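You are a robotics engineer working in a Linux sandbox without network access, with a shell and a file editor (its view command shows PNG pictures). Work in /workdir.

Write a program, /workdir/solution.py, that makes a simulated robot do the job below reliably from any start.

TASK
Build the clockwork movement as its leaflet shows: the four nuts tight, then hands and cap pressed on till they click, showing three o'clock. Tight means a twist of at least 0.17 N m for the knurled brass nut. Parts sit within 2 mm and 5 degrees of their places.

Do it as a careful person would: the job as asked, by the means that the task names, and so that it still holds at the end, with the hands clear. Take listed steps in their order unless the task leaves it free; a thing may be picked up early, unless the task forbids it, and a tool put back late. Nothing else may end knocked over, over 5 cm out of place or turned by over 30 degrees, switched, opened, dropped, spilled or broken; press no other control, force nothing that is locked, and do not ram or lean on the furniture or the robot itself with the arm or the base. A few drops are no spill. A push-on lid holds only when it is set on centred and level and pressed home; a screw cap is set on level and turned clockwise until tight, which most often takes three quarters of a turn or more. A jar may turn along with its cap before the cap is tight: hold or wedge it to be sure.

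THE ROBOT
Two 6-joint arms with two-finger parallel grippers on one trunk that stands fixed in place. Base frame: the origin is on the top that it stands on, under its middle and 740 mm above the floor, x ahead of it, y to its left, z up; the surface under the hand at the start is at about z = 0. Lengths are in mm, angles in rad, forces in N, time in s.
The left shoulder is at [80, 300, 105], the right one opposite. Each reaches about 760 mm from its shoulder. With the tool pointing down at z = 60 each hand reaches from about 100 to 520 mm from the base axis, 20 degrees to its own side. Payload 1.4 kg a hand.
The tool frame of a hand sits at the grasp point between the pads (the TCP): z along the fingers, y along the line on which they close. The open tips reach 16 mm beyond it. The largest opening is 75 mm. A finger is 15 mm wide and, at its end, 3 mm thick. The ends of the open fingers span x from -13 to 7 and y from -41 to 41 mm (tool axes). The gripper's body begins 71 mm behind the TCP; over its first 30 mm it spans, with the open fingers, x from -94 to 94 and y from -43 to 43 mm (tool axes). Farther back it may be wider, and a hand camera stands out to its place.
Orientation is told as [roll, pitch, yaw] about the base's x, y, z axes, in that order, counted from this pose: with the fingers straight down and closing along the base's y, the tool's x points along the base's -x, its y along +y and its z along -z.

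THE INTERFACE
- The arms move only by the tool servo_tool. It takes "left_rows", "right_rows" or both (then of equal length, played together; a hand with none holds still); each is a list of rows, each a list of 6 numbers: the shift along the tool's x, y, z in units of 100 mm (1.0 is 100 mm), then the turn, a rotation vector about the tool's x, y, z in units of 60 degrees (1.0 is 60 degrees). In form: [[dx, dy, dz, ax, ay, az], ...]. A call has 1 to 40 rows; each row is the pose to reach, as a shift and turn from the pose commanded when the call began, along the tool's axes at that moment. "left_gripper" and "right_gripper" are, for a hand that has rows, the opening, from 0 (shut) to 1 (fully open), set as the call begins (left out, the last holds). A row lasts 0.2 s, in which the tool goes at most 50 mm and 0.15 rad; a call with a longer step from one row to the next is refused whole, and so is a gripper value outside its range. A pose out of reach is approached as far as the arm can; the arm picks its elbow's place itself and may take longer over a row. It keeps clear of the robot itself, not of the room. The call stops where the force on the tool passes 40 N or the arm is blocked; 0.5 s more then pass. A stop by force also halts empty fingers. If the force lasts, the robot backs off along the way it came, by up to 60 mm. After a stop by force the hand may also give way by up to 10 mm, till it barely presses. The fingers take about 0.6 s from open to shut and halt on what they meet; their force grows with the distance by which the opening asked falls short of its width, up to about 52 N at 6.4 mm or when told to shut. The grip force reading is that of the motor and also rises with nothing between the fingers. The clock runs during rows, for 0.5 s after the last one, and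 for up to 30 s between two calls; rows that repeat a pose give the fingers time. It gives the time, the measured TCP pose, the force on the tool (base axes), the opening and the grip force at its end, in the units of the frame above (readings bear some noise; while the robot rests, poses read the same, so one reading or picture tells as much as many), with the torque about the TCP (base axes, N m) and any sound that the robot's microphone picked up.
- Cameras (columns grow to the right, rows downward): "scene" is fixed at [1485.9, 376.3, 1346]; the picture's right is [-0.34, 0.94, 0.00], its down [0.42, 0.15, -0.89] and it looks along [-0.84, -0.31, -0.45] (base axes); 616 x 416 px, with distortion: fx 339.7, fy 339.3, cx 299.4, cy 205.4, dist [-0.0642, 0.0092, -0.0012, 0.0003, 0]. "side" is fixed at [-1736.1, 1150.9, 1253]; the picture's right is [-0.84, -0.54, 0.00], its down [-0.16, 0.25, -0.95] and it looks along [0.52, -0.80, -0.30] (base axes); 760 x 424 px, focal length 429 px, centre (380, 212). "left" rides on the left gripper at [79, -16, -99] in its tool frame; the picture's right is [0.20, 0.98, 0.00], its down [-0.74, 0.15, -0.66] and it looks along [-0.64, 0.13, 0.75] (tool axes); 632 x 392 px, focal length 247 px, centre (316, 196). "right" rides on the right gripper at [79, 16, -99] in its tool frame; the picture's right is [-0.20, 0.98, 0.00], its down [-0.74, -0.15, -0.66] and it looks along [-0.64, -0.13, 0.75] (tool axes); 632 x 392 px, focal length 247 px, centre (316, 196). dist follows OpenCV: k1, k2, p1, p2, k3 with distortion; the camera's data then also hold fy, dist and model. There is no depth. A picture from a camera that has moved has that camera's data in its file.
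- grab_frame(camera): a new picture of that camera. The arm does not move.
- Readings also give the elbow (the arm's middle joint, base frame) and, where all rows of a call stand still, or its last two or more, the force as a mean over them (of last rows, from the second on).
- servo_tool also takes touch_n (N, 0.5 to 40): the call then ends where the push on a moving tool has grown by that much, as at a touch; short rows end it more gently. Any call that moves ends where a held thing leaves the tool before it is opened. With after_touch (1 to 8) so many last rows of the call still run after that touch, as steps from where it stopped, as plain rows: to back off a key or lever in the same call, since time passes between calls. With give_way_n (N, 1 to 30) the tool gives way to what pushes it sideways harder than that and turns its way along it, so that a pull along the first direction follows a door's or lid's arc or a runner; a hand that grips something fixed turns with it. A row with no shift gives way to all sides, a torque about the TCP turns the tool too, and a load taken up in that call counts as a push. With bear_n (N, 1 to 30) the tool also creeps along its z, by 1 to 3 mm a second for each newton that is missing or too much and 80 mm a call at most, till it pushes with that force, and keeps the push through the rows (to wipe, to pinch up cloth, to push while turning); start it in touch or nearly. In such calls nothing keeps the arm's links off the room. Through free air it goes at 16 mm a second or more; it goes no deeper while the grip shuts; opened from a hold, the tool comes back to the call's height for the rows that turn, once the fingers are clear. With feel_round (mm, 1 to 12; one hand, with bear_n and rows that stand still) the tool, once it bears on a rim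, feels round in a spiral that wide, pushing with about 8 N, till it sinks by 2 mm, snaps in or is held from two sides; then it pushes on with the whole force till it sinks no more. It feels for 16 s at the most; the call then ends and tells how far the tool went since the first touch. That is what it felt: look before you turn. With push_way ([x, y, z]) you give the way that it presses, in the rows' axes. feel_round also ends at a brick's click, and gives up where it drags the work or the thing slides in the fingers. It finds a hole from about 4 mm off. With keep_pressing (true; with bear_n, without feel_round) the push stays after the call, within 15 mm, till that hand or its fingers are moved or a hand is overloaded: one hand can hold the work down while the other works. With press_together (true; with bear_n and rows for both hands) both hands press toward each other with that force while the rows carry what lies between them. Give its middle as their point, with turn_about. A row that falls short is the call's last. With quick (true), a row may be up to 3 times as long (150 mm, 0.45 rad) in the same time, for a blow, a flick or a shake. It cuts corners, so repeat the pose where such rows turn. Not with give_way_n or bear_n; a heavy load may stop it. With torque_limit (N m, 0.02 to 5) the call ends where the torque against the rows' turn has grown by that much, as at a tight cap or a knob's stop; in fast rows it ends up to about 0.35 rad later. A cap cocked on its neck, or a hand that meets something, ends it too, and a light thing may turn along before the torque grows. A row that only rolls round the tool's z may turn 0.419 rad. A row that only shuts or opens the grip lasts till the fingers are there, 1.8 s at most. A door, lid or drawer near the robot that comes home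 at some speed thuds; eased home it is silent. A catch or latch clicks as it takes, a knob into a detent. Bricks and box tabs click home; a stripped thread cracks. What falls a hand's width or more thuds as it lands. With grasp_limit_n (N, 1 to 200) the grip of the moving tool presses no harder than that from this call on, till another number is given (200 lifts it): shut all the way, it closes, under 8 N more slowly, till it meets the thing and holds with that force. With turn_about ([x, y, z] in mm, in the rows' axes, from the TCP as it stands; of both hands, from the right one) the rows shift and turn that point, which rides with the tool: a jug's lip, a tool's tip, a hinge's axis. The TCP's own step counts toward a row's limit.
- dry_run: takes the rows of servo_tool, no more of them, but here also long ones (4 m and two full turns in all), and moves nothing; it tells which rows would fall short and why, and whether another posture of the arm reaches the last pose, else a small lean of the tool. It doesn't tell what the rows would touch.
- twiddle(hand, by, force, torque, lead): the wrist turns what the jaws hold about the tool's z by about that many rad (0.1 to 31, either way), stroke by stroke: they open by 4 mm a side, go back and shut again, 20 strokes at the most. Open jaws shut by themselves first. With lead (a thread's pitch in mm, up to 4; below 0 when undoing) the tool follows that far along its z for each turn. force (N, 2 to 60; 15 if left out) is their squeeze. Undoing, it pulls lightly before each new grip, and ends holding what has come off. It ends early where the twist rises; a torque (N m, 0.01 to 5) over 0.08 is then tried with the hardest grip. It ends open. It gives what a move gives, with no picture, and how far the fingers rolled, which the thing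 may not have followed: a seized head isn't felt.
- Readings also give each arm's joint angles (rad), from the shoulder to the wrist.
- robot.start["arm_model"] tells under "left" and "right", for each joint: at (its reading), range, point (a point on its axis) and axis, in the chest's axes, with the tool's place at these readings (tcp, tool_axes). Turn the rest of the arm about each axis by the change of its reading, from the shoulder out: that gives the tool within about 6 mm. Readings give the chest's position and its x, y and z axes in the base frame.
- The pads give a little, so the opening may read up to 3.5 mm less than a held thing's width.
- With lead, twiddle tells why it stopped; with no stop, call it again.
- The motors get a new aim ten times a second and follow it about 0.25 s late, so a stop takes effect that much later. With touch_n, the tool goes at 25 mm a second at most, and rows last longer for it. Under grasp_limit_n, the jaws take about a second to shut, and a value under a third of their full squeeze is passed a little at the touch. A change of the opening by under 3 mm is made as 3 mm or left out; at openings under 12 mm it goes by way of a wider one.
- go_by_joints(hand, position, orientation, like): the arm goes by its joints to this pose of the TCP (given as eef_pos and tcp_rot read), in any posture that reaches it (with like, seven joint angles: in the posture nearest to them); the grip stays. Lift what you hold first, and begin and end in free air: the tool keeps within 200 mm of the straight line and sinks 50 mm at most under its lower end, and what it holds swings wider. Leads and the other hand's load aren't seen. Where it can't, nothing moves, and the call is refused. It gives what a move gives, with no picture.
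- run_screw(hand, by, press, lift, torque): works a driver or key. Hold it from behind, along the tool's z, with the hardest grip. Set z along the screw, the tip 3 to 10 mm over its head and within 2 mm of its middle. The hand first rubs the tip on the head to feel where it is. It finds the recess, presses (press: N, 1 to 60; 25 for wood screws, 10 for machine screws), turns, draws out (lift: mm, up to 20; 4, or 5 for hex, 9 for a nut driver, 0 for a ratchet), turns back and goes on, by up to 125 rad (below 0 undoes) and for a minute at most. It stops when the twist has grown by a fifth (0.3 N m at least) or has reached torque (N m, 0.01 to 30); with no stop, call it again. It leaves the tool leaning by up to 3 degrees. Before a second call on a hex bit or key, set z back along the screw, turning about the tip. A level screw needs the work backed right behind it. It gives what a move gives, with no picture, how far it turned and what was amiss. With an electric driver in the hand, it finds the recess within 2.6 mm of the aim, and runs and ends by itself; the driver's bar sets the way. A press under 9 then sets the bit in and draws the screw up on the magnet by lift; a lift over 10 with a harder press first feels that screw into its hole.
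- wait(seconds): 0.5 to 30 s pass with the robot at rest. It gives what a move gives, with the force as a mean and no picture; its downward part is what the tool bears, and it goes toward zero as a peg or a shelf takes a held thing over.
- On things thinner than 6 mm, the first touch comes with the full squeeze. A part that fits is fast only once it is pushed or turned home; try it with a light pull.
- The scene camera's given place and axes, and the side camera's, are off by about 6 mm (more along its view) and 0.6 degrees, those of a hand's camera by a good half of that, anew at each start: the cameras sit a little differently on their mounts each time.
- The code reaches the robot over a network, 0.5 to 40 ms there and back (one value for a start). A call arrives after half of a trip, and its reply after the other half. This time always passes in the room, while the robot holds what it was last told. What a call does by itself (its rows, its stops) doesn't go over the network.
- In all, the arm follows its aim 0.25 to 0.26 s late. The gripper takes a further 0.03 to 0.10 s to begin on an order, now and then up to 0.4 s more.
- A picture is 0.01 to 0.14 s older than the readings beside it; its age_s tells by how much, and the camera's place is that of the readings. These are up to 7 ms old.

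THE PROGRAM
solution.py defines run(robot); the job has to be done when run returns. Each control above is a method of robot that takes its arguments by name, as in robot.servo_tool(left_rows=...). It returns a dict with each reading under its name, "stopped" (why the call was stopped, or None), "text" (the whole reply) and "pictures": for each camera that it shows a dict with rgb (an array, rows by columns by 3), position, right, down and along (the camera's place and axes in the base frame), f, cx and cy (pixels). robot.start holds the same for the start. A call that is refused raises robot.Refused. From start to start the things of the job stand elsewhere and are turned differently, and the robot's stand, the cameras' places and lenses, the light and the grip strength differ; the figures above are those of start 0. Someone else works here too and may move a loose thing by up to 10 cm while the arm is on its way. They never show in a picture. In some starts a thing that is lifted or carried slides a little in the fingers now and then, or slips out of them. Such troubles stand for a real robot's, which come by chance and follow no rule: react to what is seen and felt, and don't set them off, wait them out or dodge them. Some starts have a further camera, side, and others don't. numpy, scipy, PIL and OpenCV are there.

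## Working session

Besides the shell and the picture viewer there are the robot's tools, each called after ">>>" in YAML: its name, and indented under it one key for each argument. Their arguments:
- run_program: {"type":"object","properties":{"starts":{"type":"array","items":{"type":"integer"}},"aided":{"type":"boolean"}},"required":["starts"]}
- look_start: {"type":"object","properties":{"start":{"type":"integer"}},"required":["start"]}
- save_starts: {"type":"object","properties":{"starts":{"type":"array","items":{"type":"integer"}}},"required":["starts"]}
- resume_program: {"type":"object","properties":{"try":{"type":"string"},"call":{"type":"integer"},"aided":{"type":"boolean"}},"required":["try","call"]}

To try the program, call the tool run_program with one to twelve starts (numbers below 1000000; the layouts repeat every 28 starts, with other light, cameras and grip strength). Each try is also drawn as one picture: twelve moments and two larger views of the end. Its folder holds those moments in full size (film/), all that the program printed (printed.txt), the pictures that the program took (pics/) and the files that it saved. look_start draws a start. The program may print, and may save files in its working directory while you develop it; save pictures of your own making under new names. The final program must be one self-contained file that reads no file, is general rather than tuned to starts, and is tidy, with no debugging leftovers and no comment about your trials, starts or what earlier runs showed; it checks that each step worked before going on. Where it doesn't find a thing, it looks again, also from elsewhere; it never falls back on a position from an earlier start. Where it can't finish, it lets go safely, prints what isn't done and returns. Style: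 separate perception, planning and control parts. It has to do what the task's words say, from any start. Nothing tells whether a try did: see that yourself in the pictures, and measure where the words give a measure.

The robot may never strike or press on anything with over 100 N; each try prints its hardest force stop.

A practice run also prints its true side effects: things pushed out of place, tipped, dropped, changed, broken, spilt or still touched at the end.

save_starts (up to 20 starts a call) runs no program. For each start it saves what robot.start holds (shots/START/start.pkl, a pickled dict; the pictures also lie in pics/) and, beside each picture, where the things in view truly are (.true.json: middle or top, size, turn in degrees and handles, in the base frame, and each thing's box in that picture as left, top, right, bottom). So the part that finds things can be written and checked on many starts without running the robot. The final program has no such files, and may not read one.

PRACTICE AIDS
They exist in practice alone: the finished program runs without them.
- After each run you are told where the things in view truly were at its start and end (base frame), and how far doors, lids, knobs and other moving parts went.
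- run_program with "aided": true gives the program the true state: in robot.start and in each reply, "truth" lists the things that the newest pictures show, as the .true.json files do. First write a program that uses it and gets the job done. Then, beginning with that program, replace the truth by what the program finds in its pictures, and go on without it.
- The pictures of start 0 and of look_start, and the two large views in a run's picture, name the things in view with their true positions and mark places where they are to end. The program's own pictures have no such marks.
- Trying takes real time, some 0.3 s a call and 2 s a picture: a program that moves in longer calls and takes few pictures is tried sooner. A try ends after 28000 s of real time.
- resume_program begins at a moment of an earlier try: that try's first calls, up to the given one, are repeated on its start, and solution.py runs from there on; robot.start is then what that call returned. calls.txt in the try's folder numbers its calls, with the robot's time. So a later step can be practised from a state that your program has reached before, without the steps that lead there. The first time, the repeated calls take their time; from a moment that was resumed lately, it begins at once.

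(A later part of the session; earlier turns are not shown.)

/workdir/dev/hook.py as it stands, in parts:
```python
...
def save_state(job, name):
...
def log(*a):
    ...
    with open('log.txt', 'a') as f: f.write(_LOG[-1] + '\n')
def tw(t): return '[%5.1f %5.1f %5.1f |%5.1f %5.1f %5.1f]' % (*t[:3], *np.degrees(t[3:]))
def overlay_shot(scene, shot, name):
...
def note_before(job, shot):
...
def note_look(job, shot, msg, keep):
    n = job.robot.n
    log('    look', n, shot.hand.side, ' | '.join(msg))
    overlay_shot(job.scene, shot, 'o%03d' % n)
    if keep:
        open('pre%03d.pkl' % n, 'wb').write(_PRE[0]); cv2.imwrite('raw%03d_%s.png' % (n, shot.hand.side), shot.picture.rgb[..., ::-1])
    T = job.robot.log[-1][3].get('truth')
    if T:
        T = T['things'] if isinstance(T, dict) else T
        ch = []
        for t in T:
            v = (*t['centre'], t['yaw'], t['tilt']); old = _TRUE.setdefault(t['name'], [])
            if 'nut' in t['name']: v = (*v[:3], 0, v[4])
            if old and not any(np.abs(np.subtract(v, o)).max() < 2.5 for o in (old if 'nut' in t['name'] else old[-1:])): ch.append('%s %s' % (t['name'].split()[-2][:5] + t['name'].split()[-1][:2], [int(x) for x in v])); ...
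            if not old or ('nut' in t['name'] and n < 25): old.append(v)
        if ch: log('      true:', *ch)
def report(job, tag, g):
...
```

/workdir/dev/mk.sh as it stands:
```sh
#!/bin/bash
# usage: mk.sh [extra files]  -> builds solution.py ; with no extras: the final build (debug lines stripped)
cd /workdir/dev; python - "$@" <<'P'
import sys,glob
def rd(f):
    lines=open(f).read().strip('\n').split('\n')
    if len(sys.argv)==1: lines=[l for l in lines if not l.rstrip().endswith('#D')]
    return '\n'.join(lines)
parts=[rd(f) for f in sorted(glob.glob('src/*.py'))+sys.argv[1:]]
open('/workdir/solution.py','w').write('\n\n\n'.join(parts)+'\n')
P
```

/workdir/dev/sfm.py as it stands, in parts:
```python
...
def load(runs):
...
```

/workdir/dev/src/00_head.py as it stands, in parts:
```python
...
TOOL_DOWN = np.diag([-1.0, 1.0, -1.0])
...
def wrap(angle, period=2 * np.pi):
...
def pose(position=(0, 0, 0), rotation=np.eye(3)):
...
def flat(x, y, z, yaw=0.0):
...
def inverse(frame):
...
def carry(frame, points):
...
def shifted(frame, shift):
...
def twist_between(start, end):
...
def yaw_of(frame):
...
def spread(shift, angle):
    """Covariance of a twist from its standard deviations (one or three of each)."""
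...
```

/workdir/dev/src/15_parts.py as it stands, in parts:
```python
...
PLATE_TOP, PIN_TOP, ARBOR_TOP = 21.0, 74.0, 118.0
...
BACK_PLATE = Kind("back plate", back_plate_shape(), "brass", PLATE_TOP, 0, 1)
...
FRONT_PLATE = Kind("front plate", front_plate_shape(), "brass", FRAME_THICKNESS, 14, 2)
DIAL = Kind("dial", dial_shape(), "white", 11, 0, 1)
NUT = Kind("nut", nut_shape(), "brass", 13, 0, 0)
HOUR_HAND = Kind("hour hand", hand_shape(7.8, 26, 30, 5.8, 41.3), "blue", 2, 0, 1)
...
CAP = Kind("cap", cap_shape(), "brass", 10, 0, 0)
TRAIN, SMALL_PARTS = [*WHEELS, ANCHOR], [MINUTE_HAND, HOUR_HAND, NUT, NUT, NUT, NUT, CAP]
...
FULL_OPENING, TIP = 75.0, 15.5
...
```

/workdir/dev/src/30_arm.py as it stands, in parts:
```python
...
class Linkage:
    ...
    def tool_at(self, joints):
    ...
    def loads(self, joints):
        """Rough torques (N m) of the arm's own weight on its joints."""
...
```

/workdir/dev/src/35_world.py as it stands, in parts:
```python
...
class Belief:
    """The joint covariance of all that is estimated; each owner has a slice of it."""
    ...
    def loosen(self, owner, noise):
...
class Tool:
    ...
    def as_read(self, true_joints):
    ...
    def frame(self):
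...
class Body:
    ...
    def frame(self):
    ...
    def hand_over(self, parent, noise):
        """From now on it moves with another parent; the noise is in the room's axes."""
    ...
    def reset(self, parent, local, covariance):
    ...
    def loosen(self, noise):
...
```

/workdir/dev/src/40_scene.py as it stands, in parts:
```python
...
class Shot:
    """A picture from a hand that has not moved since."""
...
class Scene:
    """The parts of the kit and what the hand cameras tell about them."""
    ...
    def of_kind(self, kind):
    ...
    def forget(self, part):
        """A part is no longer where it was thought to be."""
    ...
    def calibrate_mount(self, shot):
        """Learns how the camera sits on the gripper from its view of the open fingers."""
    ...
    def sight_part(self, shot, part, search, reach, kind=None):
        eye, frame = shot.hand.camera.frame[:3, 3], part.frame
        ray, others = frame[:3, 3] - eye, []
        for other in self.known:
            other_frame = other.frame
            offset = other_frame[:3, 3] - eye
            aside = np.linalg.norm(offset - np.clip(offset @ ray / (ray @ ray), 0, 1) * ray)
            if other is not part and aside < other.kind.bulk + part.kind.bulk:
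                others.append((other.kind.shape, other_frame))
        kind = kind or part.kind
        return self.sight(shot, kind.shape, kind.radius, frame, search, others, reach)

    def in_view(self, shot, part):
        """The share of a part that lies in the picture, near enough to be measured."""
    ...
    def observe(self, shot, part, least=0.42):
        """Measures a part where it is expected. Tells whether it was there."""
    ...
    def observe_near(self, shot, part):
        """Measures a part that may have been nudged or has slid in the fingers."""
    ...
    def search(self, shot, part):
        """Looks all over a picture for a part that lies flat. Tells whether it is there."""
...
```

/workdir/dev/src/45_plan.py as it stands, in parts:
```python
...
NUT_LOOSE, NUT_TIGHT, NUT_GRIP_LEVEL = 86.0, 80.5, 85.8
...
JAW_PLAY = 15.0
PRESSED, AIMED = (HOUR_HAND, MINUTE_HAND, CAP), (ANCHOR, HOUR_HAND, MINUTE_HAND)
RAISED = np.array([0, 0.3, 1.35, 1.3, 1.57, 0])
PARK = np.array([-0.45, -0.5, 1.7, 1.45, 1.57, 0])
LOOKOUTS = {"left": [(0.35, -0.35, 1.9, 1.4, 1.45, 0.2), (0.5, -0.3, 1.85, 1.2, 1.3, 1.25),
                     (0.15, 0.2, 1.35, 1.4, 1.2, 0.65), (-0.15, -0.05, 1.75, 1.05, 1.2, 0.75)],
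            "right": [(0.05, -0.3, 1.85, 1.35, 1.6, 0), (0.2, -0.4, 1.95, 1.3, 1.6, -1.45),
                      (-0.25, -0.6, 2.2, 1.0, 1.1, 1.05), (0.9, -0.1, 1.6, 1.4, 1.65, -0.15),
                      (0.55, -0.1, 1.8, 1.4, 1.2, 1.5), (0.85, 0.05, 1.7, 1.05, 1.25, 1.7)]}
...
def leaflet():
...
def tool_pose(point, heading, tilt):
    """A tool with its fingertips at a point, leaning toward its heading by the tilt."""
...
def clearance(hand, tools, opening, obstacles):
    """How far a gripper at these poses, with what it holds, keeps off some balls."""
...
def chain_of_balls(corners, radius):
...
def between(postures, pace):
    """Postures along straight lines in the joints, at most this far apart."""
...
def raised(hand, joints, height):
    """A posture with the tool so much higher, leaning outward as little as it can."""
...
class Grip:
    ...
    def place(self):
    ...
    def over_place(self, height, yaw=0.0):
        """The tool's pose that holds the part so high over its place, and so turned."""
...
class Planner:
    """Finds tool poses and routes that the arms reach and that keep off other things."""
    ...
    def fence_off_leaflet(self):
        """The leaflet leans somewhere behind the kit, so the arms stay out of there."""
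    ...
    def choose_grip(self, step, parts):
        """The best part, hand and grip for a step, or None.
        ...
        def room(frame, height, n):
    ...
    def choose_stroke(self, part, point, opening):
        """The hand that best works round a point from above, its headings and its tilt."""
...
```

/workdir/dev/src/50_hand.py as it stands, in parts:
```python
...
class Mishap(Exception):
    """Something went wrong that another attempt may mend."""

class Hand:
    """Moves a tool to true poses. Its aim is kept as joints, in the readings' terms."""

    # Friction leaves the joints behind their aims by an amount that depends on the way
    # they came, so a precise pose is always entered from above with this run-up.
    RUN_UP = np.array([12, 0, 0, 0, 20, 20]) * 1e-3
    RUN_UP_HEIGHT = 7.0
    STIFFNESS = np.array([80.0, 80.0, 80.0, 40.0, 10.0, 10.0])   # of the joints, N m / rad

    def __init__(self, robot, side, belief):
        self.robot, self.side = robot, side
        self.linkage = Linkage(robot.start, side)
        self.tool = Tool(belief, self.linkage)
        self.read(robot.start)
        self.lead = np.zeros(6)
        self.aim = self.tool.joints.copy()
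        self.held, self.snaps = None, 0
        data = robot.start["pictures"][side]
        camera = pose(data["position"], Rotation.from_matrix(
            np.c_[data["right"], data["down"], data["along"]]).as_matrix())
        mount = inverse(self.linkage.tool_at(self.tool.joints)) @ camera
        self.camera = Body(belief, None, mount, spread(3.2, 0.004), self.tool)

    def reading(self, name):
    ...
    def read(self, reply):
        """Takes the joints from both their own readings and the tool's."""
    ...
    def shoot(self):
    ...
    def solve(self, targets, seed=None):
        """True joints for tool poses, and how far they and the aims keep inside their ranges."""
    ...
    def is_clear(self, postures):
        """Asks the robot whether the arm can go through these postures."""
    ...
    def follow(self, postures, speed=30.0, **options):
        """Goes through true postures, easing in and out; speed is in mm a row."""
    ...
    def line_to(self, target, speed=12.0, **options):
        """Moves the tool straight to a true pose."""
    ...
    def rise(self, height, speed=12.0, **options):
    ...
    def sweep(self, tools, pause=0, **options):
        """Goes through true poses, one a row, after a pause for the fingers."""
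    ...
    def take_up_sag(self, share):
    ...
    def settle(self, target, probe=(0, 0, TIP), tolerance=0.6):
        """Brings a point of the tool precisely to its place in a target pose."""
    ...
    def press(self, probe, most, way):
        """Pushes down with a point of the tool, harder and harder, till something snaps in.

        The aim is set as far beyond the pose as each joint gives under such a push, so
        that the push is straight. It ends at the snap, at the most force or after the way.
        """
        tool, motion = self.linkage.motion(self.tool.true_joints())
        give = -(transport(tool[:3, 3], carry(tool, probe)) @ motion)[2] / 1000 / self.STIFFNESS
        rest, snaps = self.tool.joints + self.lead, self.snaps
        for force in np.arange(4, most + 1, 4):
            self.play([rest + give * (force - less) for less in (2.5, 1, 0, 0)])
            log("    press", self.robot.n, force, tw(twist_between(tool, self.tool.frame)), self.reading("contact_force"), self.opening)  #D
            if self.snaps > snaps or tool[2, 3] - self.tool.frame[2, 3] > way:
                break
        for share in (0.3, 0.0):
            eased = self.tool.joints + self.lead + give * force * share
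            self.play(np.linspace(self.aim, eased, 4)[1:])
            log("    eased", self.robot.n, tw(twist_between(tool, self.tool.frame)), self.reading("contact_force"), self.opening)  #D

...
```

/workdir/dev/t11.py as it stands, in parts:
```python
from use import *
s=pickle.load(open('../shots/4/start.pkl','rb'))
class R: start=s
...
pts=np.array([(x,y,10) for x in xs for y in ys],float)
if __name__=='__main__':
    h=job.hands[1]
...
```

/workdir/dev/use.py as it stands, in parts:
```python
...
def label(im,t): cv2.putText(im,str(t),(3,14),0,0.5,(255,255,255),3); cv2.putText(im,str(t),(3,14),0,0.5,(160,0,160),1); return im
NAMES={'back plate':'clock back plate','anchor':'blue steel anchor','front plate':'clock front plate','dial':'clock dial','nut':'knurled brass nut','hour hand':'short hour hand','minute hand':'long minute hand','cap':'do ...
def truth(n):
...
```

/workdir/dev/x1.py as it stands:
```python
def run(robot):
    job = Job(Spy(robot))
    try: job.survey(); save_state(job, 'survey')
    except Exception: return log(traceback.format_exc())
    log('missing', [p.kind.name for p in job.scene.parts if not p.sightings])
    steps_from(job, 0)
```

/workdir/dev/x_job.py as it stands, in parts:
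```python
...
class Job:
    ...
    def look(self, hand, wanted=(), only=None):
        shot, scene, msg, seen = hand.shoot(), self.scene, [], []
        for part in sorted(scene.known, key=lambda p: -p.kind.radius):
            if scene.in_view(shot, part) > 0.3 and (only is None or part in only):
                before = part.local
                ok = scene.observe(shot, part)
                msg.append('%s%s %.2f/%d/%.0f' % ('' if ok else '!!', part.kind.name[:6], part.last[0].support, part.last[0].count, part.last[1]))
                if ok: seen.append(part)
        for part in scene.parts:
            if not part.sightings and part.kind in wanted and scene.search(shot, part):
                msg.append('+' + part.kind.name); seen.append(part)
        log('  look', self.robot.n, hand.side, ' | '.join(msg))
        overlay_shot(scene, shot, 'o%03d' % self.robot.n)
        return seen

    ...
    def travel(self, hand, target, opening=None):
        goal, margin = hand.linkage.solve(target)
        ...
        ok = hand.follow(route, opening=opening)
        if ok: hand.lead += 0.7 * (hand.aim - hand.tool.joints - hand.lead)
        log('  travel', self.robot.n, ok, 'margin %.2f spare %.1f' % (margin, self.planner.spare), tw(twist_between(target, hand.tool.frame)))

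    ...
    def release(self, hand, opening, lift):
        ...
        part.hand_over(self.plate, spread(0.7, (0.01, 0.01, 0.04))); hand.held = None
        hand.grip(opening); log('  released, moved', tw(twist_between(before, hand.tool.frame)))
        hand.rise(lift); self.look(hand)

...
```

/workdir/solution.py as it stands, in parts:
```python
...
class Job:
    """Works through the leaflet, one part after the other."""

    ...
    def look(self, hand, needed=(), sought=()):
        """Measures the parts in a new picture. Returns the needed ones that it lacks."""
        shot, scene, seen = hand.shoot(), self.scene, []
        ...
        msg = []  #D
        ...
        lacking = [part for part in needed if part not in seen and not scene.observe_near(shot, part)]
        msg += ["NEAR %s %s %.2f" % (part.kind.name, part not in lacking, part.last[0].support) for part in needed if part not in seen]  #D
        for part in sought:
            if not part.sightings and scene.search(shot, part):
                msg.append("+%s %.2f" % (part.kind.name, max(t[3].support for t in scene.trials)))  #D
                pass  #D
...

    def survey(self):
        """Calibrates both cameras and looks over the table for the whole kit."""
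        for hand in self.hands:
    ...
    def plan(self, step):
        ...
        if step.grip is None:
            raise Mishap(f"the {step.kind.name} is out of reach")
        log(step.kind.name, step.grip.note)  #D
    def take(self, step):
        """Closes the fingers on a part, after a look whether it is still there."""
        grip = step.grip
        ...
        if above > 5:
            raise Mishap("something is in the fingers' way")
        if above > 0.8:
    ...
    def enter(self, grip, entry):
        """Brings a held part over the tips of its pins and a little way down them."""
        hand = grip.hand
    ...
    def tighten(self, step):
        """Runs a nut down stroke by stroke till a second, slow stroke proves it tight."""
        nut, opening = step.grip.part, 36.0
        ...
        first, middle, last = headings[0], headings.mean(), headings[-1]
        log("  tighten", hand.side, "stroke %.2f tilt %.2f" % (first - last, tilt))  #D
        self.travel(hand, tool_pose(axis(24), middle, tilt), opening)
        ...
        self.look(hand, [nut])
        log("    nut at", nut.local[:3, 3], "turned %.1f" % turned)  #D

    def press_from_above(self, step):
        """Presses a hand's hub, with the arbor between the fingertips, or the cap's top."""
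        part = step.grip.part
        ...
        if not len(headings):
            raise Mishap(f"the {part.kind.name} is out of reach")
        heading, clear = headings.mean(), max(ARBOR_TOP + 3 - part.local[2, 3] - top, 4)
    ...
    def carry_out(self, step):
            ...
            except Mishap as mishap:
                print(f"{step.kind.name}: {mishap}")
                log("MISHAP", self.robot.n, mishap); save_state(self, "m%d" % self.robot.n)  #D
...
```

```bash
cd /workdir/dev; python - <<'P'
def sub(path, old, new, cnt=1):
    s=open(path).read(); assert s.count(old)>=1, (path, old); open(path,'w').write(s.replace(old,new,cnt))
sub('src/40_scene.py','''        for other in self.known:
            other_frame = other.frame''','''        for other in self.known + [other for other in self.parts
                                   if other.parent is part and not part.sightings]:
            other_frame = other.frame''')
P
cat > src/60_job.py <<'P'
# =============================================================================
# Control: the job
# =============================================================================

TIGHT_TWIST = 0.25


class Job:
    """Works through the leaflet, one part after the other."""

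    def __init__(self, robot):
        self.robot, self.belief = robot, Belief()
        self.hands = [Hand(robot, side, self.belief) for side in ("left", "right")]
        self.scene = Scene(self.belief)
        self.planner = Planner(self.scene, self.hands)
        self.plate, self.steps = self.scene.plate, leaflet()
        self.busy = None

    # ------------------------------------------------------------------ moving

    def go(self, hand, posture, opening=None):
        """Takes a hand to a posture, after the other one has made room. Tells whether it could."""
        if hand is not self.busy:
            self.park()
        routes = self.planner.routes(hand, posture, hand.opening if opening is None else opening)
        route = next(filter(hand.is_clear, islice(routes, 8)), None)
        if route:
            self.busy = hand
            hand.follow(route, opening=opening)
            hand.take_up_sag(0.7)
        return bool(route)

    def park(self):
        if self.busy and not self.go(self.busy, PARK):
            raise Mishap("an arm finds no way back")
        self.busy = None

    def travel(self, hand, target, opening=None):
        posture, margin = hand.solve(target)
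        if margin < 0 or not self.go(hand, posture, opening):
            raise Mishap("the arm cannot get there")
        log("    travel", self.robot.n, "spare %.1f" % self.planner.spare, tw(twist_between(target, hand.tool.frame)))  #D

    # ------------------------------------------------------------------ looking

    def look(self, hand, needed=(), sought=()):
        """Measures the parts in a new picture. Returns the needed ones that it lacks."""
        shot, scene, seen = hand.shoot(), self.scene, []
        note_before(self, shot)  #D
        msg = []  #D
        if hand.held:
            hand.held.loosen(spread(0.5, 0.01))
        for part in sorted(scene.known, key=lambda part: -part.kind.radius):
            if part in needed or scene.in_view(shot, part) > 0.3:
                if scene.observe(shot, part):
                    seen.append(part)
                msg.append("%s%s %.2f/%d/%.0f" % ("" if part in seen else "!!", short(part), part.last[0].support, part.last[0].count, part.last[1]))  #D
        seen += [part.parent for part in seen if part.kind in (FRONT_PLATE, DIAL)]
        lacking = [part for part in needed
                   if part not in seen and not scene.observe_near(shot, part)]
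        msg += ["NEAR %s %s %.2f" % (short(part), part not in lacking, part.last[0].support) for part in needed if part not in seen]  #D
        for part in sought:
            if not part.sightings:
                scene.search(shot, part)
                if part.sightings: msg.append("+%s %.2f" % (short(part), max(t[2].support for t in scene.trials)))  #D
        note_look(self, shot, msg, any(part not in seen for part in needed) or bool(sought))  #D
        return lacking

    def survey(self):
        """Calibrates both cameras and looks over the table for the whole kit."""
        for hand in self.hands:
            self.scene.calibrate_mount(Shot(hand, self.robot.start["pictures"][hand.side]))
        for hand in self.hands:
            hand.follow([RAISED])
            for k, posture in enumerate(LOOKOUTS[hand.side]):
                hand.follow([np.array(posture)], opening=0)
                kinds = (TRAIN * (self.plate.sightings > 0) if hand.side == "left"
                         else [FRONT_PLATE, DIAL] + SMALL_PARTS * (k > 0))
                self.look(hand, sought=[part for part in self.scene.parts
                                        if part.kind in (BACK_PLATE, *kinds)])
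            hand.follow([PARK])
        log('missing', [p.kind.name for p in self.scene.parts if not p.sightings])  #D
        self.find(self.scene.parts)
        if not self.plate.sightings:
            raise Mishap("the back plate is nowhere to be seen")
        self.planner.fence_off_leaflet()

    def find(self, parts):
        """Looks for those parts that are missing, from all lookouts and then from beside them."""
        missing = [part for part in parts if not part.sightings]
        side = "left" if missing and missing[0].kind in (BACK_PLATE, *TRAIN) else "right"
        for change in (0, (0.25, 0.1, 0, -0.1, 0, 0.3), (-0.25, 0.15, -0.1, 0, 0.1, -0.3)):
            for hand in sorted(self.hands, key=lambda hand: hand.side != side):
                for posture in LOOKOUTS[hand.side]:
                    if all(part.sightings for part in missing):
                        return
                    if self.go(hand, np.add(posture, change), 0):
                        self.look(hand, sought=missing)

    def look_with_load(self, grip):
        lacking = self.look(grip.hand, list(filter(None, (grip.base, grip.part))))
        if grip.base in lacking:
            self.scene.forget(grip.base)
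            raise Mishap("the back plate is not where it was")

    # ------------------------------------------------------------------ taking and placing

    def plan(self, step):
        loose = [part for part in self.scene.of_kind(step.kind) if part.parent is None]
        self.find(loose)
        loose = [part for part in loose if part.sightings]
        if not loose:
            raise Impasse(f"the {step.kind.name} is nowhere to be seen")
        step.grip = grip = self.planner.choose_grip(step, loose)
        if grip is None:
            raise Impasse(f"the {step.kind.name} is out of reach")
        step.tried.append((grip.hand, grip.part.frame @ grip.tool))
        log(step.kind.name, grip.note, grip.part.frame[:3, 3].round())  #D

    def take(self, step):
        """Closes the fingers on a part, after a look whether it is still there."""
        grip = step.grip
        hand, part, expected = grip.hand, grip.part, grip.part.frame
        self.travel(hand, shifted(expected @ grip.tool, Z * step.lift), step.width + JAW_PLAY)
        if self.look(hand, [part]) and part.parent is None:
            self.scene.forget(part)
            self.look(hand, sought=[part])
        if not part.sightings or np.linalg.norm(twist_between(expected, part.frame)[:3]) > 12:
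            raise Mishap("it is not where it was")
        if not hand.is_clear([hand.solve(part.frame @ grip.tool, hand.posture)[0]]):
            raise Mishap("the arm cannot get down to it")
        hand.settle(shifted(part.frame @ grip.tool, Z * (step.lift - 8)), tolerance=1.0)
        hand.rise(8 - step.lift, 6)
        above = hand.tool.frame[2, 3] - (part.frame @ grip.tool)[2, 3]
        log("    at grip", tw(twist_between(part.frame @ grip.tool, hand.tool.frame)))  #D
        if above > 5:
            raise Mishap("something is in the fingers' way")
        if above > 0.8:
            hand.rise(-above, 3)
        hand.grip(0)
        log("    width", hand.opening, tw(twist_between(part.frame @ grip.tool, hand.tool.frame)))  #D
        if abs(hand.opening - step.width) > 2.8:
            raise Mishap("the fingers did not close on it")
        if part.parent is None:
            grip.origin = part.frame
        part.hand_over(hand.tool, spread(1.0, (0.02, 0.02, 0.1)))
        hand.held = part

    def fetch(self, step):
        self.plan(step)
        self.take(step)
        step.grip.hand.rise(step.lift, 6)
        self.look(step.grip.hand, [step.grip.part])
        log("    in tool", tw(twist_between(inverse(step.grip.tool), step.grip.part.local)))  #D

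    def enter(self, grip, entry):
        """Brings a held part over the tips of its pins and a little way down them."""
        hand = grip.hand
        self.travel(hand, grip.over_place(entry + 11))
        for _ in range(4):
            self.look_with_load(grip)
            hand.settle(grip.over_place(entry + 3), grip.part.local[:3, 3])
            hand.rise(-11, 3)
            report(self, "gate", grip)  #D
            if grip.offset()[2] < entry - 2.5:
                return
            hand.rise(12)
        raise Mishap("it does not go on its pin")

    def lower(self, grip, slack):
        """Slides a held part down to its place, wiggling it if it sticks."""
        hand = grip.hand
        if grip.offset()[2] > 8:
            hand.rise(4 - grip.offset()[2], 5, touch_n=10)
        hand.rise(max(-grip.offset()[2] - 4, -10), 3)
        report(self, "lowered", grip)  #D
        for reach in (2.0, 4.0, 7.0):
            if grip.offset()[2] < slack:
                return
            yaw, level = reach / max(grip.part.kind.radius, 30), grip.offset()[2]
            hand.line_to(grip.over_place(level + 3), 4)
            self.look_with_load(grip)
            level = grip.offset()[2] - 3
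            hand.sweep([grip.over_place(max(level - 4, -4), yaw * np.sin(phase))
                        for phase in np.linspace(0, 2 * np.pi, 17)])
            while level - grip.offset()[2] > 2 and grip.offset()[2] > slack:
                level = grip.offset()[2]
                hand.line_to(grip.over_place(max(level - 8, -4)), 3)
            report(self, "wiggled", grip)  #D
        if grip.offset()[2] >= slack:
            raise Mishap("it sticks on its way down")

    def seat(self, step):
        """Takes a part down its pins, rightly turned, and presses it on if it is to click."""
        grip, slack = step.grip, 5.0 if step.kind in PRESSED else 2.0
        hand, snaps = grip.hand, grip.hand.snaps
        for tries_left in (2, 1, 0):
            self.lower(grip, slack)
            self.look_with_load(grip)
            report(self, "seated", grip)  #D
            height, yaw = grip.offset()[[2, 5]]
            if not tries_left or height < slack and (step.kind not in AIMED or abs(yaw) < 0.025):
                break
            hand.settle(grip.over_place(height + 2), grip.part.local[:3, 3])
        if step.kind in PRESSED:
            if hand.snaps == snaps:
                hand.press(grip.part.local[:3, 3], 28, 6)
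            step.fast = hand.snaps > snaps

    def let_go(self, step, grip):
        hand, part = grip.hand, grip.part
        grip.tool = inverse(part.local)
        part.hand_over(grip.base, spread(0.7, (0.01, 0.01, 0.06)))
        hand.held = None
        hand.grip(step.width + JAW_PLAY - 2)
        hand.rise(max(step.entry - 15, 22) if grip.base else step.lift)
        if self.look(hand, [part]):
            hand.follow([raised(hand, hand.posture, 25)], 12)
            self.look(hand, [part])
        report(self, "released", grip)  #D

    def fit(self, step):
        """Carries a held part to the back plate and sets it in its place."""
        grip = step.grip
        self.enter(grip, step.entry)
        for gate in step.gates[1:]:
            level = gate - grip.seat[2, 3]
            grip.hand.line_to(grip.over_place(level + 4), 5, touch_n=10)
            self.look_with_load(grip)
            grip.hand.line_to(grip.over_place(level + 3), 3)
        self.seat(step)
        self.let_go(step, grip)

    def set_down(self, step, seat):
        """Puts a held part on the table, or back on what it waited on."""
        grip = replace(step.grip, base=None, seat=seat)
        self.enter(grip, step.lift - 8)
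        self.lower(grip, 4.0)
        self.let_go(step, grip)

    def refit(self, step):
        """Takes hold of a part on its pins once more, to seat it better."""
        self.take(step)
        self.seat(step)
        self.let_go(step, step.grip)

    def recover(self, step):
        """Gets the busy hand clear of things after a mishap. It keeps what it still holds."""
        hand, grip = self.busy, step.grip
        if hand is None:
            return
        if hand.held is None:
            hand.grip(max(hand.opening, step.width) + 8)
            hand.follow([raised(hand, hand.posture, 35)], 12)
            return
        offset = grip.offset()
        on_pins = grip.base and np.linalg.norm(offset[:2]) < 8 and offset[2] < step.entry + 8
        hand.grip(0)
        if hand.opening < step.width - 4:
            self.scene.forget(hand.held)
            hand.held = None
            hand.follow([raised(hand, hand.posture, 35)], 12)
        elif on_pins:
            hand.rise(step.entry + 11 - offset[2], 6)

    # ------------------------------------------------------------------ making fast

    def tighten(self, step):
        """Runs a nut down stroke by stroke till a second, slow stroke proves it tight."""
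        nut, opening = step.grip.part, 36.0

        def axis(height=0.0):
            return carry(self.plate.frame, (*step.grip.seat[:2, 3], NUT_GRIP_LEVEL + height))

        def heading():
            return middle + wrap(yaw_of(hand.goal @ pose(rotation=TOOL_DOWN)) - middle)

        def arc(start, end, pace, sink=0.0):
            shares = np.linspace(0, 1, 2 + int(abs(end - start) / pace))[1:]
            return [tool_pose(axis(-sink * share), start + (end - start) * share, tilt)
                    for share in shares]

        def stroke(start, end, pace):
            """Tells whether the twist ended the stroke, and how far it went."""
            hand.sweep(arc(heading(), start, 0.14), 2, opening=opening)
            free = hand.sweep(arc(start, end, pace, 1.0), 3, opening=0, torque_limit=TIGHT_TWIST)
            log("    stroke", self.robot.n, free, "%.2f" % (start - heading()), "tip", (carry(hand.tool.frame, (4 * np.sin(tilt) - 1, 0, TIP)) - axis()).round(1), hand.reading("contact_force"), hand.reading("moment"), hand.opening)  #D
            if abs(hand.opening - step.width) > 2.8:
                raise Mishap("the fingers lost hold of it")
            return not free, start - heading()

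        hand, headings, tilt = self.planner.choose_stroke(nut, axis(), opening)
        if len(headings) < 5:
            raise Impasse("a nut's stud is out of reach")
        first, middle, last = headings[0], headings.mean(), headings[-1]
        log("  tighten", hand.side, "stroke %.2f tilt %.2f" % (first - last, tilt))  #D
        self.travel(hand, tool_pose(axis(24), middle, tilt), opening)
        self.look_at_plate(hand)
        hand.settle(tool_pose(axis(16), middle, tilt), tolerance=1.0)
        hand.rise(-16, 6)
        turned, tight = 0.0, False
        while turned < 55 and not tight:
            resisted, angle = stroke(first, last, 0.14)
            turned += max(angle, 0.5)
            if resisted:
                resisted, angle = stroke(middle, max(middle - 0.6, last), 0.03)
                tight = resisted and angle < 0.2
        hand.grip(opening)
        hand.line_to(tool_pose(axis(22), heading(), tilt))
        step.grip.seat = flat(*step.grip.seat[:2, 3], NUT_TIGHT)
        nut.reset(self.plate, step.grip.seat, spread((0.5, 0.5, 2.5), 0.01))
        self.look(hand, [nut])
        step.fast = tight and step.grip.offset()[2] < 2.5
        log("    nut at", nut.local[:3, 3], "turned %.1f" % turned, step.fast)  #D

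    def look_at_plate(self, hand):
        if self.look(hand, [self.plate]):
            self.scene.forget(self.plate)
            raise Mishap("the back plate is not where it was")

    def press_from_above(self, step):
        """Presses a hand's hub, with the arbor between the fingertips, or the cap's top."""
        part = step.grip.part
        opening, top = (0.0, 12.0) if step.kind is CAP else (7.5, 8.0)

        def point(height):
            return carry(self.plate.frame, Z * (part.local[2, 3] + top + height))

        hand, headings, tilt = self.planner.choose_stroke(part, point(20), opening)
        if not len(headings):
            raise Impasse(f"the {part.kind.name} is out of reach")
        heading, clear = headings.mean(), max(ARBOR_TOP + 3 - part.local[2, 3] - top, 4)
        self.travel(hand, tool_pose(point(clear + 10), heading, tilt), opening)
        self.look_at_plate(hand)
        hand.settle(tool_pose(point(clear), heading, tilt))
        snaps = hand.snaps
        hand.rise(-clear - 2, 3)
        hand.press((0, 0, TIP), 32, 8)
        hand.rise(clear + 18, 6)
        part.loosen(spread((0.2, 0.2, 2), 0.03))
        self.look(hand, [part])
        step.fast = hand.snaps > snaps or step.grip.offset()[2] < 0.8
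        report(self, "pressed", step.grip)  #D

    # ------------------------------------------------------------------ the leaflet

    def fault(self, step):
        """What is still wrong with a step, or None."""
        if step.grip is None or step.grip.part.parent is not self.plate:
            return "not fitted"
        offset = step.grip.offset()
        if step.kind is NUT:
            return None if step.fast else "not tight"
        if step.kind in AIMED and abs(offset[5]) > 0.055:
            return "turned"
        if step.kind in PRESSED:
            return None if step.fast else "not pressed home"
        return "not down" if offset[2] > 2.2 else None

    def advance(self, step, carried):
        """Does the next thing that a step needs. A part that would not go on is gripped anew."""
        self.find([self.plate])
        if not self.plate.sightings:
            raise Impasse("the back plate is nowhere to be seen")
        fault = self.fault(step)
        if fault == "not tight":
            self.tighten(step)
        elif fault == "not pressed home":
            self.press_from_above(step)
        elif fault != "not fitted":
            self.refit(step)
        elif not (step.grip and step.grip.hand.held):
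            self.fetch(step)
        elif step.grip.base is None:
            self.set_down(step, step.grip.seat)
        elif carried > 2:
            self.set_down(step, step.grip.origin)
        else:
            self.fit(step)

    def carry_out(self, step):
        carried = 0
        for _ in range(20):
            if self.fault(step) is None:
                return
            carried = carried + 1 if step.grip and step.grip.hand.held else 0
            try:
                try:
                    self.advance(step, carried)
                except Mishap as mishap:
                    print(f"{step.kind.name}: {mishap}")
                    log("MISHAP", self.robot.n, step.kind.name, mishap); save_state(self, "m%d" % self.robot.n)  #D
                    self.recover(step)
            except Mishap as mishap:
                print(f"{step.kind.name}, while getting clear: {mishap}")
                log("MISHAP2", self.robot.n, mishap)  #D
        raise Impasse(f"the {step.kind.name} is still {self.fault(step)}")
P
python - <<'P'
def sub(path, old, new, cnt=1):
    s=open(path).read(); assert s.count(old)>=1, (path, old); open(path,'w').write(s.replace(old,new,cnt))
sub('/workdir/dev/src/50_hand.py','''class Hand:''','''class Impasse(Exception):
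    """The job cannot go on."""


class Hand:''')
sub('/workdir/dev/hook.py','def tw(t):','def short(p): return "".join(w[:3] for w in p.kind.name.split())\ndef tw(t):')
sub('/workdir/dev/hook.py',"if old and not any","if 'wick' in t['name']: continue\n            if old and not any")
sub('/workdir/dev/x1.py',"    log('missing', [p.kind.name for p in job.scene.parts if not p.sightings])\n","")
P
cat > t4.py <<'P'
from use import *
import time
NAMES={'back plate':'clock back plate','front plate':'clock front plate','dial':'clock dial','anchor':'blue steel anchor','nut':'knurled brass nut'}
st0=pickle.load(open('../shots/4/start.pkl','rb'))
class R: start=st0
def put(hand,q): hand.tool.joints=hand.tool.as_read(np.array(q,float)); hand.tool.loads=hand.linkage.loads(hand.tool.joints); hand.aim=hand.tool.joints.copy()
def world(n):
    job=Job(R); S=job.scene; T=truth(n); used=[]
    for p in S.parts:
        c=[t for t in T if t['name'].endswith(NAMES.get(p.kind.name,p.kind.name)) and not any(t is u for u in used)]
        if not c: continue
        t=c[0]; used.append(t); yaw=np.radians(t['yaw']+90*(p.kind is not HOUR_HAND))
        off={'anchor':11,'dial':-4.3,'hour hand':-17.2,'minute hand':-25.9}.get(p.kind.name,0)
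        p.reset(None,flat(*t['centre'][:2],p.kind.rest,yaw)@flat(off,0,0),np.zeros((6,6))); p.sightings=1
    for h in job.hands: put(h,PARK)
    lf=[t for t in T if 'leaflet' in t['name']]; lf=lf[0]['centre'] if lf else ((624,45) if S.plate.frame[1,3]<80 else (574,95))
    L=np.concatenate([chain_of_balls([(lf[0]-96+13,y,0),(lf[0]-96+13+130,y,265)],8) for y in lf[1]+np.arange(-202,203,12)])
    pins=[t['centre'] for t in T if t['name']=='wick pin'] or [(411,487)]
    W=np.concatenate([np.c_[np.linspace((*c[:2],0),(*c[:2],119),25),np.full(25,8)] for c in pins])
    return job,L,W
if __name__=='__main__':
  for n in map(int,sys.argv[1:]):
    job,L,W=world(n); S=job.scene; P=job.planner; bp=S.plate; P.fence_off_leaflet(); out=[]; t0=time.time(); gl=gw=50; spare=9
    def move(h,target,opening):
        global gl,gw,spare
        q=h.solve(target)[0] if np.ndim(target)==2 else target
        r=next(P.routes(h,q,opening)); spare=min(spare,P.spare); tools=h.linkage.tool_at(between([h.posture,*r],0.03))
        gl=min(gl,clearance(h,tools,opening,L).min() if 0 else gapto(h,tools,opening,L)); gw=min(gw,gapto(h,tools,opening,W)); put(h,q)
    def gapto(h,tools,opening,B): return clearance(h,pose(Z*500)@tools,opening,B+(0,0,500,0)).min()
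    last=None
    for st in job.steps:
        parts=[p for p in S.of_kind(st.kind) if p.sightings and p.parent is None]
        if not parts: continue
        g=P.choose_grip(st,parts)
        if not g: out.append(st.kind.name+' NONE'); continue
        h=g.hand
        if last and last is not h: move(last,PARK,30)
        last=h; o=st.width+15
        move(h,shifted(g.part.frame@g.tool,Z*st.lift),o); gw=min(gw,gapto(h,[g.part.frame@g.tool],o,W))
        g.part.reset(h.tool,inverse(g.tool),np.zeros((6,6))); h.held=g.part
        move(h,g.over_place(st.entry+11),st.width); h.held=None
        g.part.reset(g.base,g.seat,np.zeros((6,6)))
        w=g.note.split(); out.append('%s:%s%s %s/%s'%(st.kind.name[:2],w[0][0],'*'*(g.base is None),w[-5],w[-3]))
    print(n,'leaf %.0f wick %.0f spare %.0f'%(gl,gw,spare),'|'.join(out),'%.0fs'%(time.time()-t0),flush=True)
P
(python t4.py $(seq 0 13) > /tmp/o1 2>&1 &  python t4.py $(seq 14 27) > /tmp/o2 2>&1; wait); cat /tmp/o1 /tmp/o2 | cut -c1-210
```

```text
0 leaf 26 wick 50 spare 0 gr:l 9.0/0.08|mi:l 9.0/0.24|sm:l 9.0/0.00|es:l 9.0/0.16|an:l 9.0/0.16|fr:r 9.0/0.40|di:l 3.9/0.00 4s
1 leaf 50 wick 50 spare 0 gr:l 9.0/0.08|mi:l 8.6/0.16|sm:l 8.8/0.00|es:l 9.0/0.08|an:l 9.0/0.08|fr:r 9.0/0.32|di:l 4.7/0.16 4s
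2 leaf 50 wick 50 spare 0 gr:l 7.8/0.00|mi:l 9.0/0.24|sm:l 9.0/0.00|es:l 9.0/0.08|an:l 9.0/0.16|fr:r 9.0/0.32|di:l 4.8/0.24 4s
3 leaf 49 wick 50 spare 0 gr:l 9.0/0.00|mi:l 9.0/0.24|sm:l 9.0/0.00|es:l 9.0/0.08|an:l 9.0/0.16|fr:r 9.0/0.40|di:l 4.7/0.16 4s
4 leaf 38 wick 48 spare -1 gr:l 9.0/0.08|mi:l 9.0/0.24|sm:l 9.0/0.00|es:l 9.0/0.08|an:l 9.0/0.16|fr:r 9.0/0.32|nu:l 9.0/0.00|nu:l 9.0/0.00|nu:l 8.2/0.24|nu:r 6.7/-0.24|di:l 3.9/0.00|ho:l 4.0/0.08|mi:l 3.3/0.08|
5 leaf 50 wick 44 spare 0 gr:l 9.0/0.08|mi:l 8.6/0.16|sm:l 8.8/0.00|es:l 9.0/0.08|an:l 9.0/0.16|fr:r 9.0/0.32|di:l 4.7/0.16 4s
6 leaf 50 wick 33 spare 1 gr:l 9.0/0.08|mi:l 9.0/0.24|sm:l 9.0/0.00|es:l 9.0/0.08|an:l 9.0/0.16|fr:r 9.0/0.32|di:l 4.7/0.16 4s
7 leaf 36 wick 36 spare 0 gr:l 9.0/0.08|mi:l 9.0/0.24|sm:l 9.0/0.00|es:l 9.0/0.08|an:l 9.0/0.16|fr:r 9.0/0.40|di:l 4.7/0.16 4s
8 leaf 34 wick 50 spare 0 gr:l 9.0/0.08|mi:l 9.0/0.24|sm:l 9.0/0.00|es:l 9.0/0.16|an:l 9.0/0.16|fr:r 9.0/0.40|nu:l 9.0/0.00|nu:l 8.5/-0.08|nu:l 9.0/0.00|nu:l 9.0/0.00|di:l 4.8/0.24|ho:l 4.0/0.08|mi:l 3.3/0.08|c
9 leaf 42 wick 50 spare 1 gr:l 9.0/0.08|mi:l 9.0/0.24|sm:l 9.0/0.08|es:l 9.0/0.16|an:l 9.0/0.16|fr:r 9.0/0.40|di:l 4.7/0.16 4s
10 leaf 37 wick 50 spare 0 gr:l 7.8/0.00|mi:l 9.0/0.24|sm:l 9.0/0.00|es:l 9.0/0.08|an:l 9.0/0.16|fr:r 9.0/0.32|di:l 4.8/0.24 4s
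11 leaf 34 wick 50 spare 0 gr:l 9.0/0.08|mi:l 9.0/0.24|sm:l 9.0/0.00|es:l 9.0/0.16|an:l 9.0/0.16|fr:r 9.0/0.40|di:l 4.7/0.16 4s
12 leaf 29 wick 50 spare 0 gr:l 9.0/0.08|mi:l 9.0/0.32|sm:l 9.0/0.24|es:l 8.4/0.24|an:l 9.0/0.32|fr:r 9.0/0.40|di:r 5.2/0.32 5s
13 leaf 33 wick 50 spare 0 gr:l 9.0/0.08|mi:l 9.0/0.24|sm:l 9.0/0.00|es:l 9.0/0.08|an:l 9.0/0.16|fr:r 9.0/0.32|di:l 3.9/0.00 5s
14 leaf 40 wick 50 spare 0 gr:l 9.0/0.08|mi:l 8.6/0.16|sm:l 8.8/0.00|es:l 9.0/0.08|an:l 9.0/0.16|fr:r 9.0/0.32|di:l 4.7/0.16 4s
15 leaf 50 wick 50 spare 0 gr:l 9.0/0.08|mi:l 9.0/0.24|sm:l 9.0/0.00|es:l 9.0/0.16|an:l 9.0/0.16|fr:r 9.0/0.40|nu:l 9.0/0.00|di:l 3.9/0.00 6s
16 leaf 50 wick 43 spare 0 gr:l 9.0/0.08|mi:l 9.0/0.24|sm:l 9.0/0.00|es:l 9.0/0.08|an:l 9.0/0.16|fr:r 9.0/0.40|di:l 4.7/0.16 4s
17 leaf 37 wick 33 spare 0 gr:l 9.0/0.08|mi:l 9.0/0.24|sm:l 9.0/0.08|es:l 9.0/0.16|an:l 9.0/0.16|fr:r 9.0/0.40|di:l 4.8/0.24 4s
18 leaf 46 wick 47 spare 0 gr:l 9.0/0.00|mi:l 9.0/0.24|sm:l 8.8/0.00|es:l 9.0/0.08|an:l 9.0/0.16|fr:r 9.0/0.32|di:l 4.7/0.16 4s
19 leaf 50 wick 50 spare 0 gr:l 9.0/0.08|mi:l 9.0/0.24|sm:l 9.0/0.00|es:l 9.0/0.16|an:l 9.0/0.24|fr:r 9.0/0.32|di:r 4.8/0.24 4s
20 leaf 30 wick 48 spare 0 gr:l 9.0/0.00|mi:l 9.0/0.24|sm:l 9.0/0.00|es:l 9.0/0.16|an:l 9.0/0.24|fr:r 9.0/0.40|di:l 3.9/0.00 5s
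21 leaf 40 wick 32 spare 1 gr:l 9.0/0.08|mi:l 8.6/0.16|sm:l 8.8/0.00|es:l 9.0/0.08|an:l 9.0/0.08|fr:r 9.0/0.32|di:l 3.9/0.00 4s
22 leaf 38 wick 34 spare 1 gr:l 9.0/0.08|mi:l 9.0/0.24|sm:l 9.0/0.00|es:l 9.0/0.08|an:l 9.0/0.16|fr:r 9.0/0.32|di:l 4.8/0.24 4s
23 leaf 43 wick 50 spare 0 gr:l 9.0/0.08|mi:l 9.0/0.32|sm:l 9.0/0.24|es:l 8.4/0.24|an:l 9.0/0.32|fr:r 9.0/0.40|di:r 5.2/0.32 4s
24 leaf 50 wick 50 spare 0 gr:l 9.0/0.08|mi:l 9.0/0.32|sm:l 9.0/0.24|es:l 8.4/0.24|an:l 9.0/0.32|fr:r 9.0/0.40|nu:l 8.6/0.48|nu:r 8.6/0.48|di:r 5.2/0.32 8s
25 leaf 38 wick 50 spare 1 gr:l 9.0/0.08|mi:l 8.6/0.16|sm:l 9.0/0.00|es:l 9.0/0.08|an:l 9.0/0.16|fr:r 9.0/0.32|di:l 3.9/0.00 5s
26 leaf 34 wick 50 spare -0 gr:l 9.0/0.08|mi:l 8.6/0.16|sm:l 8.8/0.00|es:l 9.0/0.08|an:l 9.0/0.16|fr:r 9.0/0.32|nu:l 9.0/0.00|nu:r 8.0/0.32|nu:l 7.8/0.32|nu:r 9.0/0.00|di:l 4.8/0.24|ho:l 4.0/0.08|mi:l 3.3/0.08|
27 leaf 40 wick 50 spare 1 gr:l 9.0/0.08|mi:l 9.0/0.24|sm:l 9.0/0.00|es:l 9.0/0.16|an:l 9.0/0.16|fr:r 9.0/0.32|di:l 4.7/0.16 4s
```

```bash
cd /workdir/dev; ./mk.sh hook.py x1.py; python -m pyflakes ../solution.py 2>/dev/null | grep -v "imported but\|redefin" | head; cat > sum.sh <<'P'
#!/bin/bash
cd /workdir/runs; for d in $(ls -d $1_*); do echo "== $d"; grep -E "MISHAP|FINISHED|Error|Impasse|missing \['|  ! call|NEAR|wiggled|pressed|ASIDE|dry " $d/log.txt | grep -v "'snap'" | sed -e 's/look \([0-9]*\).*| NEAR/look \1 NEAR/' | cut -c1-190 | head -${2:-16}; done
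P
```

```text
(no output)
```

>>> run_program:
  starts: [108]
  aided: true

```text
start 108: the program ran to its end; ended at 1588 s after 762 calls; force stops 0; side effects: none; picture: runs/026_start108/film.png
truly, at the start (base frame, mm): clock back plate middle [382.0, 61.0, 59.0], turned -88.0 degrees; great wheel middle [222.0, 250.0, 37.0], turned -91.0 degrees; minute wheel middle [320.0, 296.0, 37.0], turned -91.0 degrees; small wheel middle [318.0, 202.0, 37.0], turned -91.0 degrees; escape wheel middle [406.0, 292.0, 37.0], turned -91.0 degrees; blue steel anchor middle [404.0, 202.0, 37.0], turned -91.0 degrees; clock front plate middle [462.0, -302.0, 21.0], turned -106.0 degrees; clock dial middle [425.0, -128.0, 6.0], turned -89.0 degrees; plate rest middle [462.0, -302.0, 7.0], turned -106.0 degrees; peg board middle [307.0, 249.0, 15.0], turned -91.0 degrees; wick pin middle [461.0, 437.0, 66.0], turned -90.0 degrees; wooden wick bridge middle [310.0, 440.0, 9.0], turned -4.0 degrees; wick pin block middle [460.0, 460.0, 20.0], turned 0.0 degrees; wick pin middle [462.0, 485.0, 66.0], turned -90.0 degrees; candle mould foot middle [315.0, 585.0, 13.0], turned -90.0 degrees; clockwork leaflet middle [624.0, 45.0, 133.0], turned -90.0 degrees
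truly, at the end (base frame, mm): clock back plate middle [381.0, 62.0, 59.0], turned -88.0 degrees; great wheel middle [332.0, 60.0, 50.0], turned -147.0 degrees; minute wheel middle [381.0, 62.0, 50.0], turned -161.0 degrees; small wheel middle [408.0, 90.0, 50.0], turned -87.0 degrees; escape wheel middle [429.0, 64.0, 50.0], turned -88.0 degrees; blue steel anchor middle [452.0, 65.0, 50.0], turned -89.0 degrees; clock front plate middle [381.0, 62.0, 85.0], turned -88.0 degrees; clock dial middle [385.0, 62.0, 88.0], turned -88.0 degrees; knurled brass nut middle [459.0, 117.0, 89.0], turned -101.0 degrees; knurled brass nut middle [463.0, 13.0, 89.0], turned -50.0 degrees; knurled brass nut middle [303.0, 7.0, 88.0], turned -95.0 degrees; short hour hand middle [382.0, 46.0, 97.0], turned -87.0 degrees; long minute hand middle [407.0, 63.0, 106.0], turned -88.0 degrees; domed brass cap middle [381.0, 62.0, 117.0], turned -35.0 degrees; wooden wick bridge middle [310.0, 440.0, 9.0], turned -4.0 degrees; wick pin middle [461.0, 437.0, 66.0], turned -90.0 degrees
nut: the arm cannot get down to it
nut: the arm cannot get down to it
minute hand: left hand out of reach, approached as far as the arm can
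minute hand: the arm cannot get there
minute hand: the arm cannot get there
```

```bash
cd /workdir/dev; ./sum.sh 026 30
```

```text
== 026_start108
    look 121 NEAR escwhe False 0.43
    look 193 NEAR nut True 0.81
    wiggled 209 t 345 [  3.0  -0.4  -0.0 | -0.4  -0.4  -0.6] F [-2.4  0.3 -0.8] w 23.0
    dry bot's body; short by 4.0 mm and 0.0 rad; no clear posture reaches the last pose from here; it does with the tool turned by [-0.209, 0.157, 0.017] rad about the base axes)
MISHAP 395 nut the arm cannot get down to it
    dry ot's body; short by 10.0 mm and 0.0 rad; no clear posture reaches the last pose from here; it does with the tool turned by [-0.209, 0.157, 0.052] rad about the base axes)
MISHAP 401 nut the arm cannot get down to it
    look 598 NEAR minhan True 0.74
MISHAP 599 minute hand left hand out of reach, approached as far as the arm can
MISHAP 600 minute hand the arm cannot get there
MISHAP 601 minute hand the arm cannot get there
      ! call 604 None [('heard', 'pop')]
minute hand right ASIDE room 9.0 tilt 0.00 score 16.6 [271. -86.  -0.]
minute hand right ASIDE room 9.0 tilt 0.00 score 17.0 [ 170. -160.   -1.]
    wiggled 698 t 1497 [  2.2  -0.0   2.9 | -0.5  -0.2  -0.4] F [ 0.6 -1.2  0.7] w 12.4
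    pressed 726 t 1534 [  0.3  -0.2   0.2 | -0.9  -2.3   1.5] F [-0.4  1.  -1.9] w 6.8
FINISHED [np.True_, np.True_, np.True_, np.True_, False, True, True, True]
```

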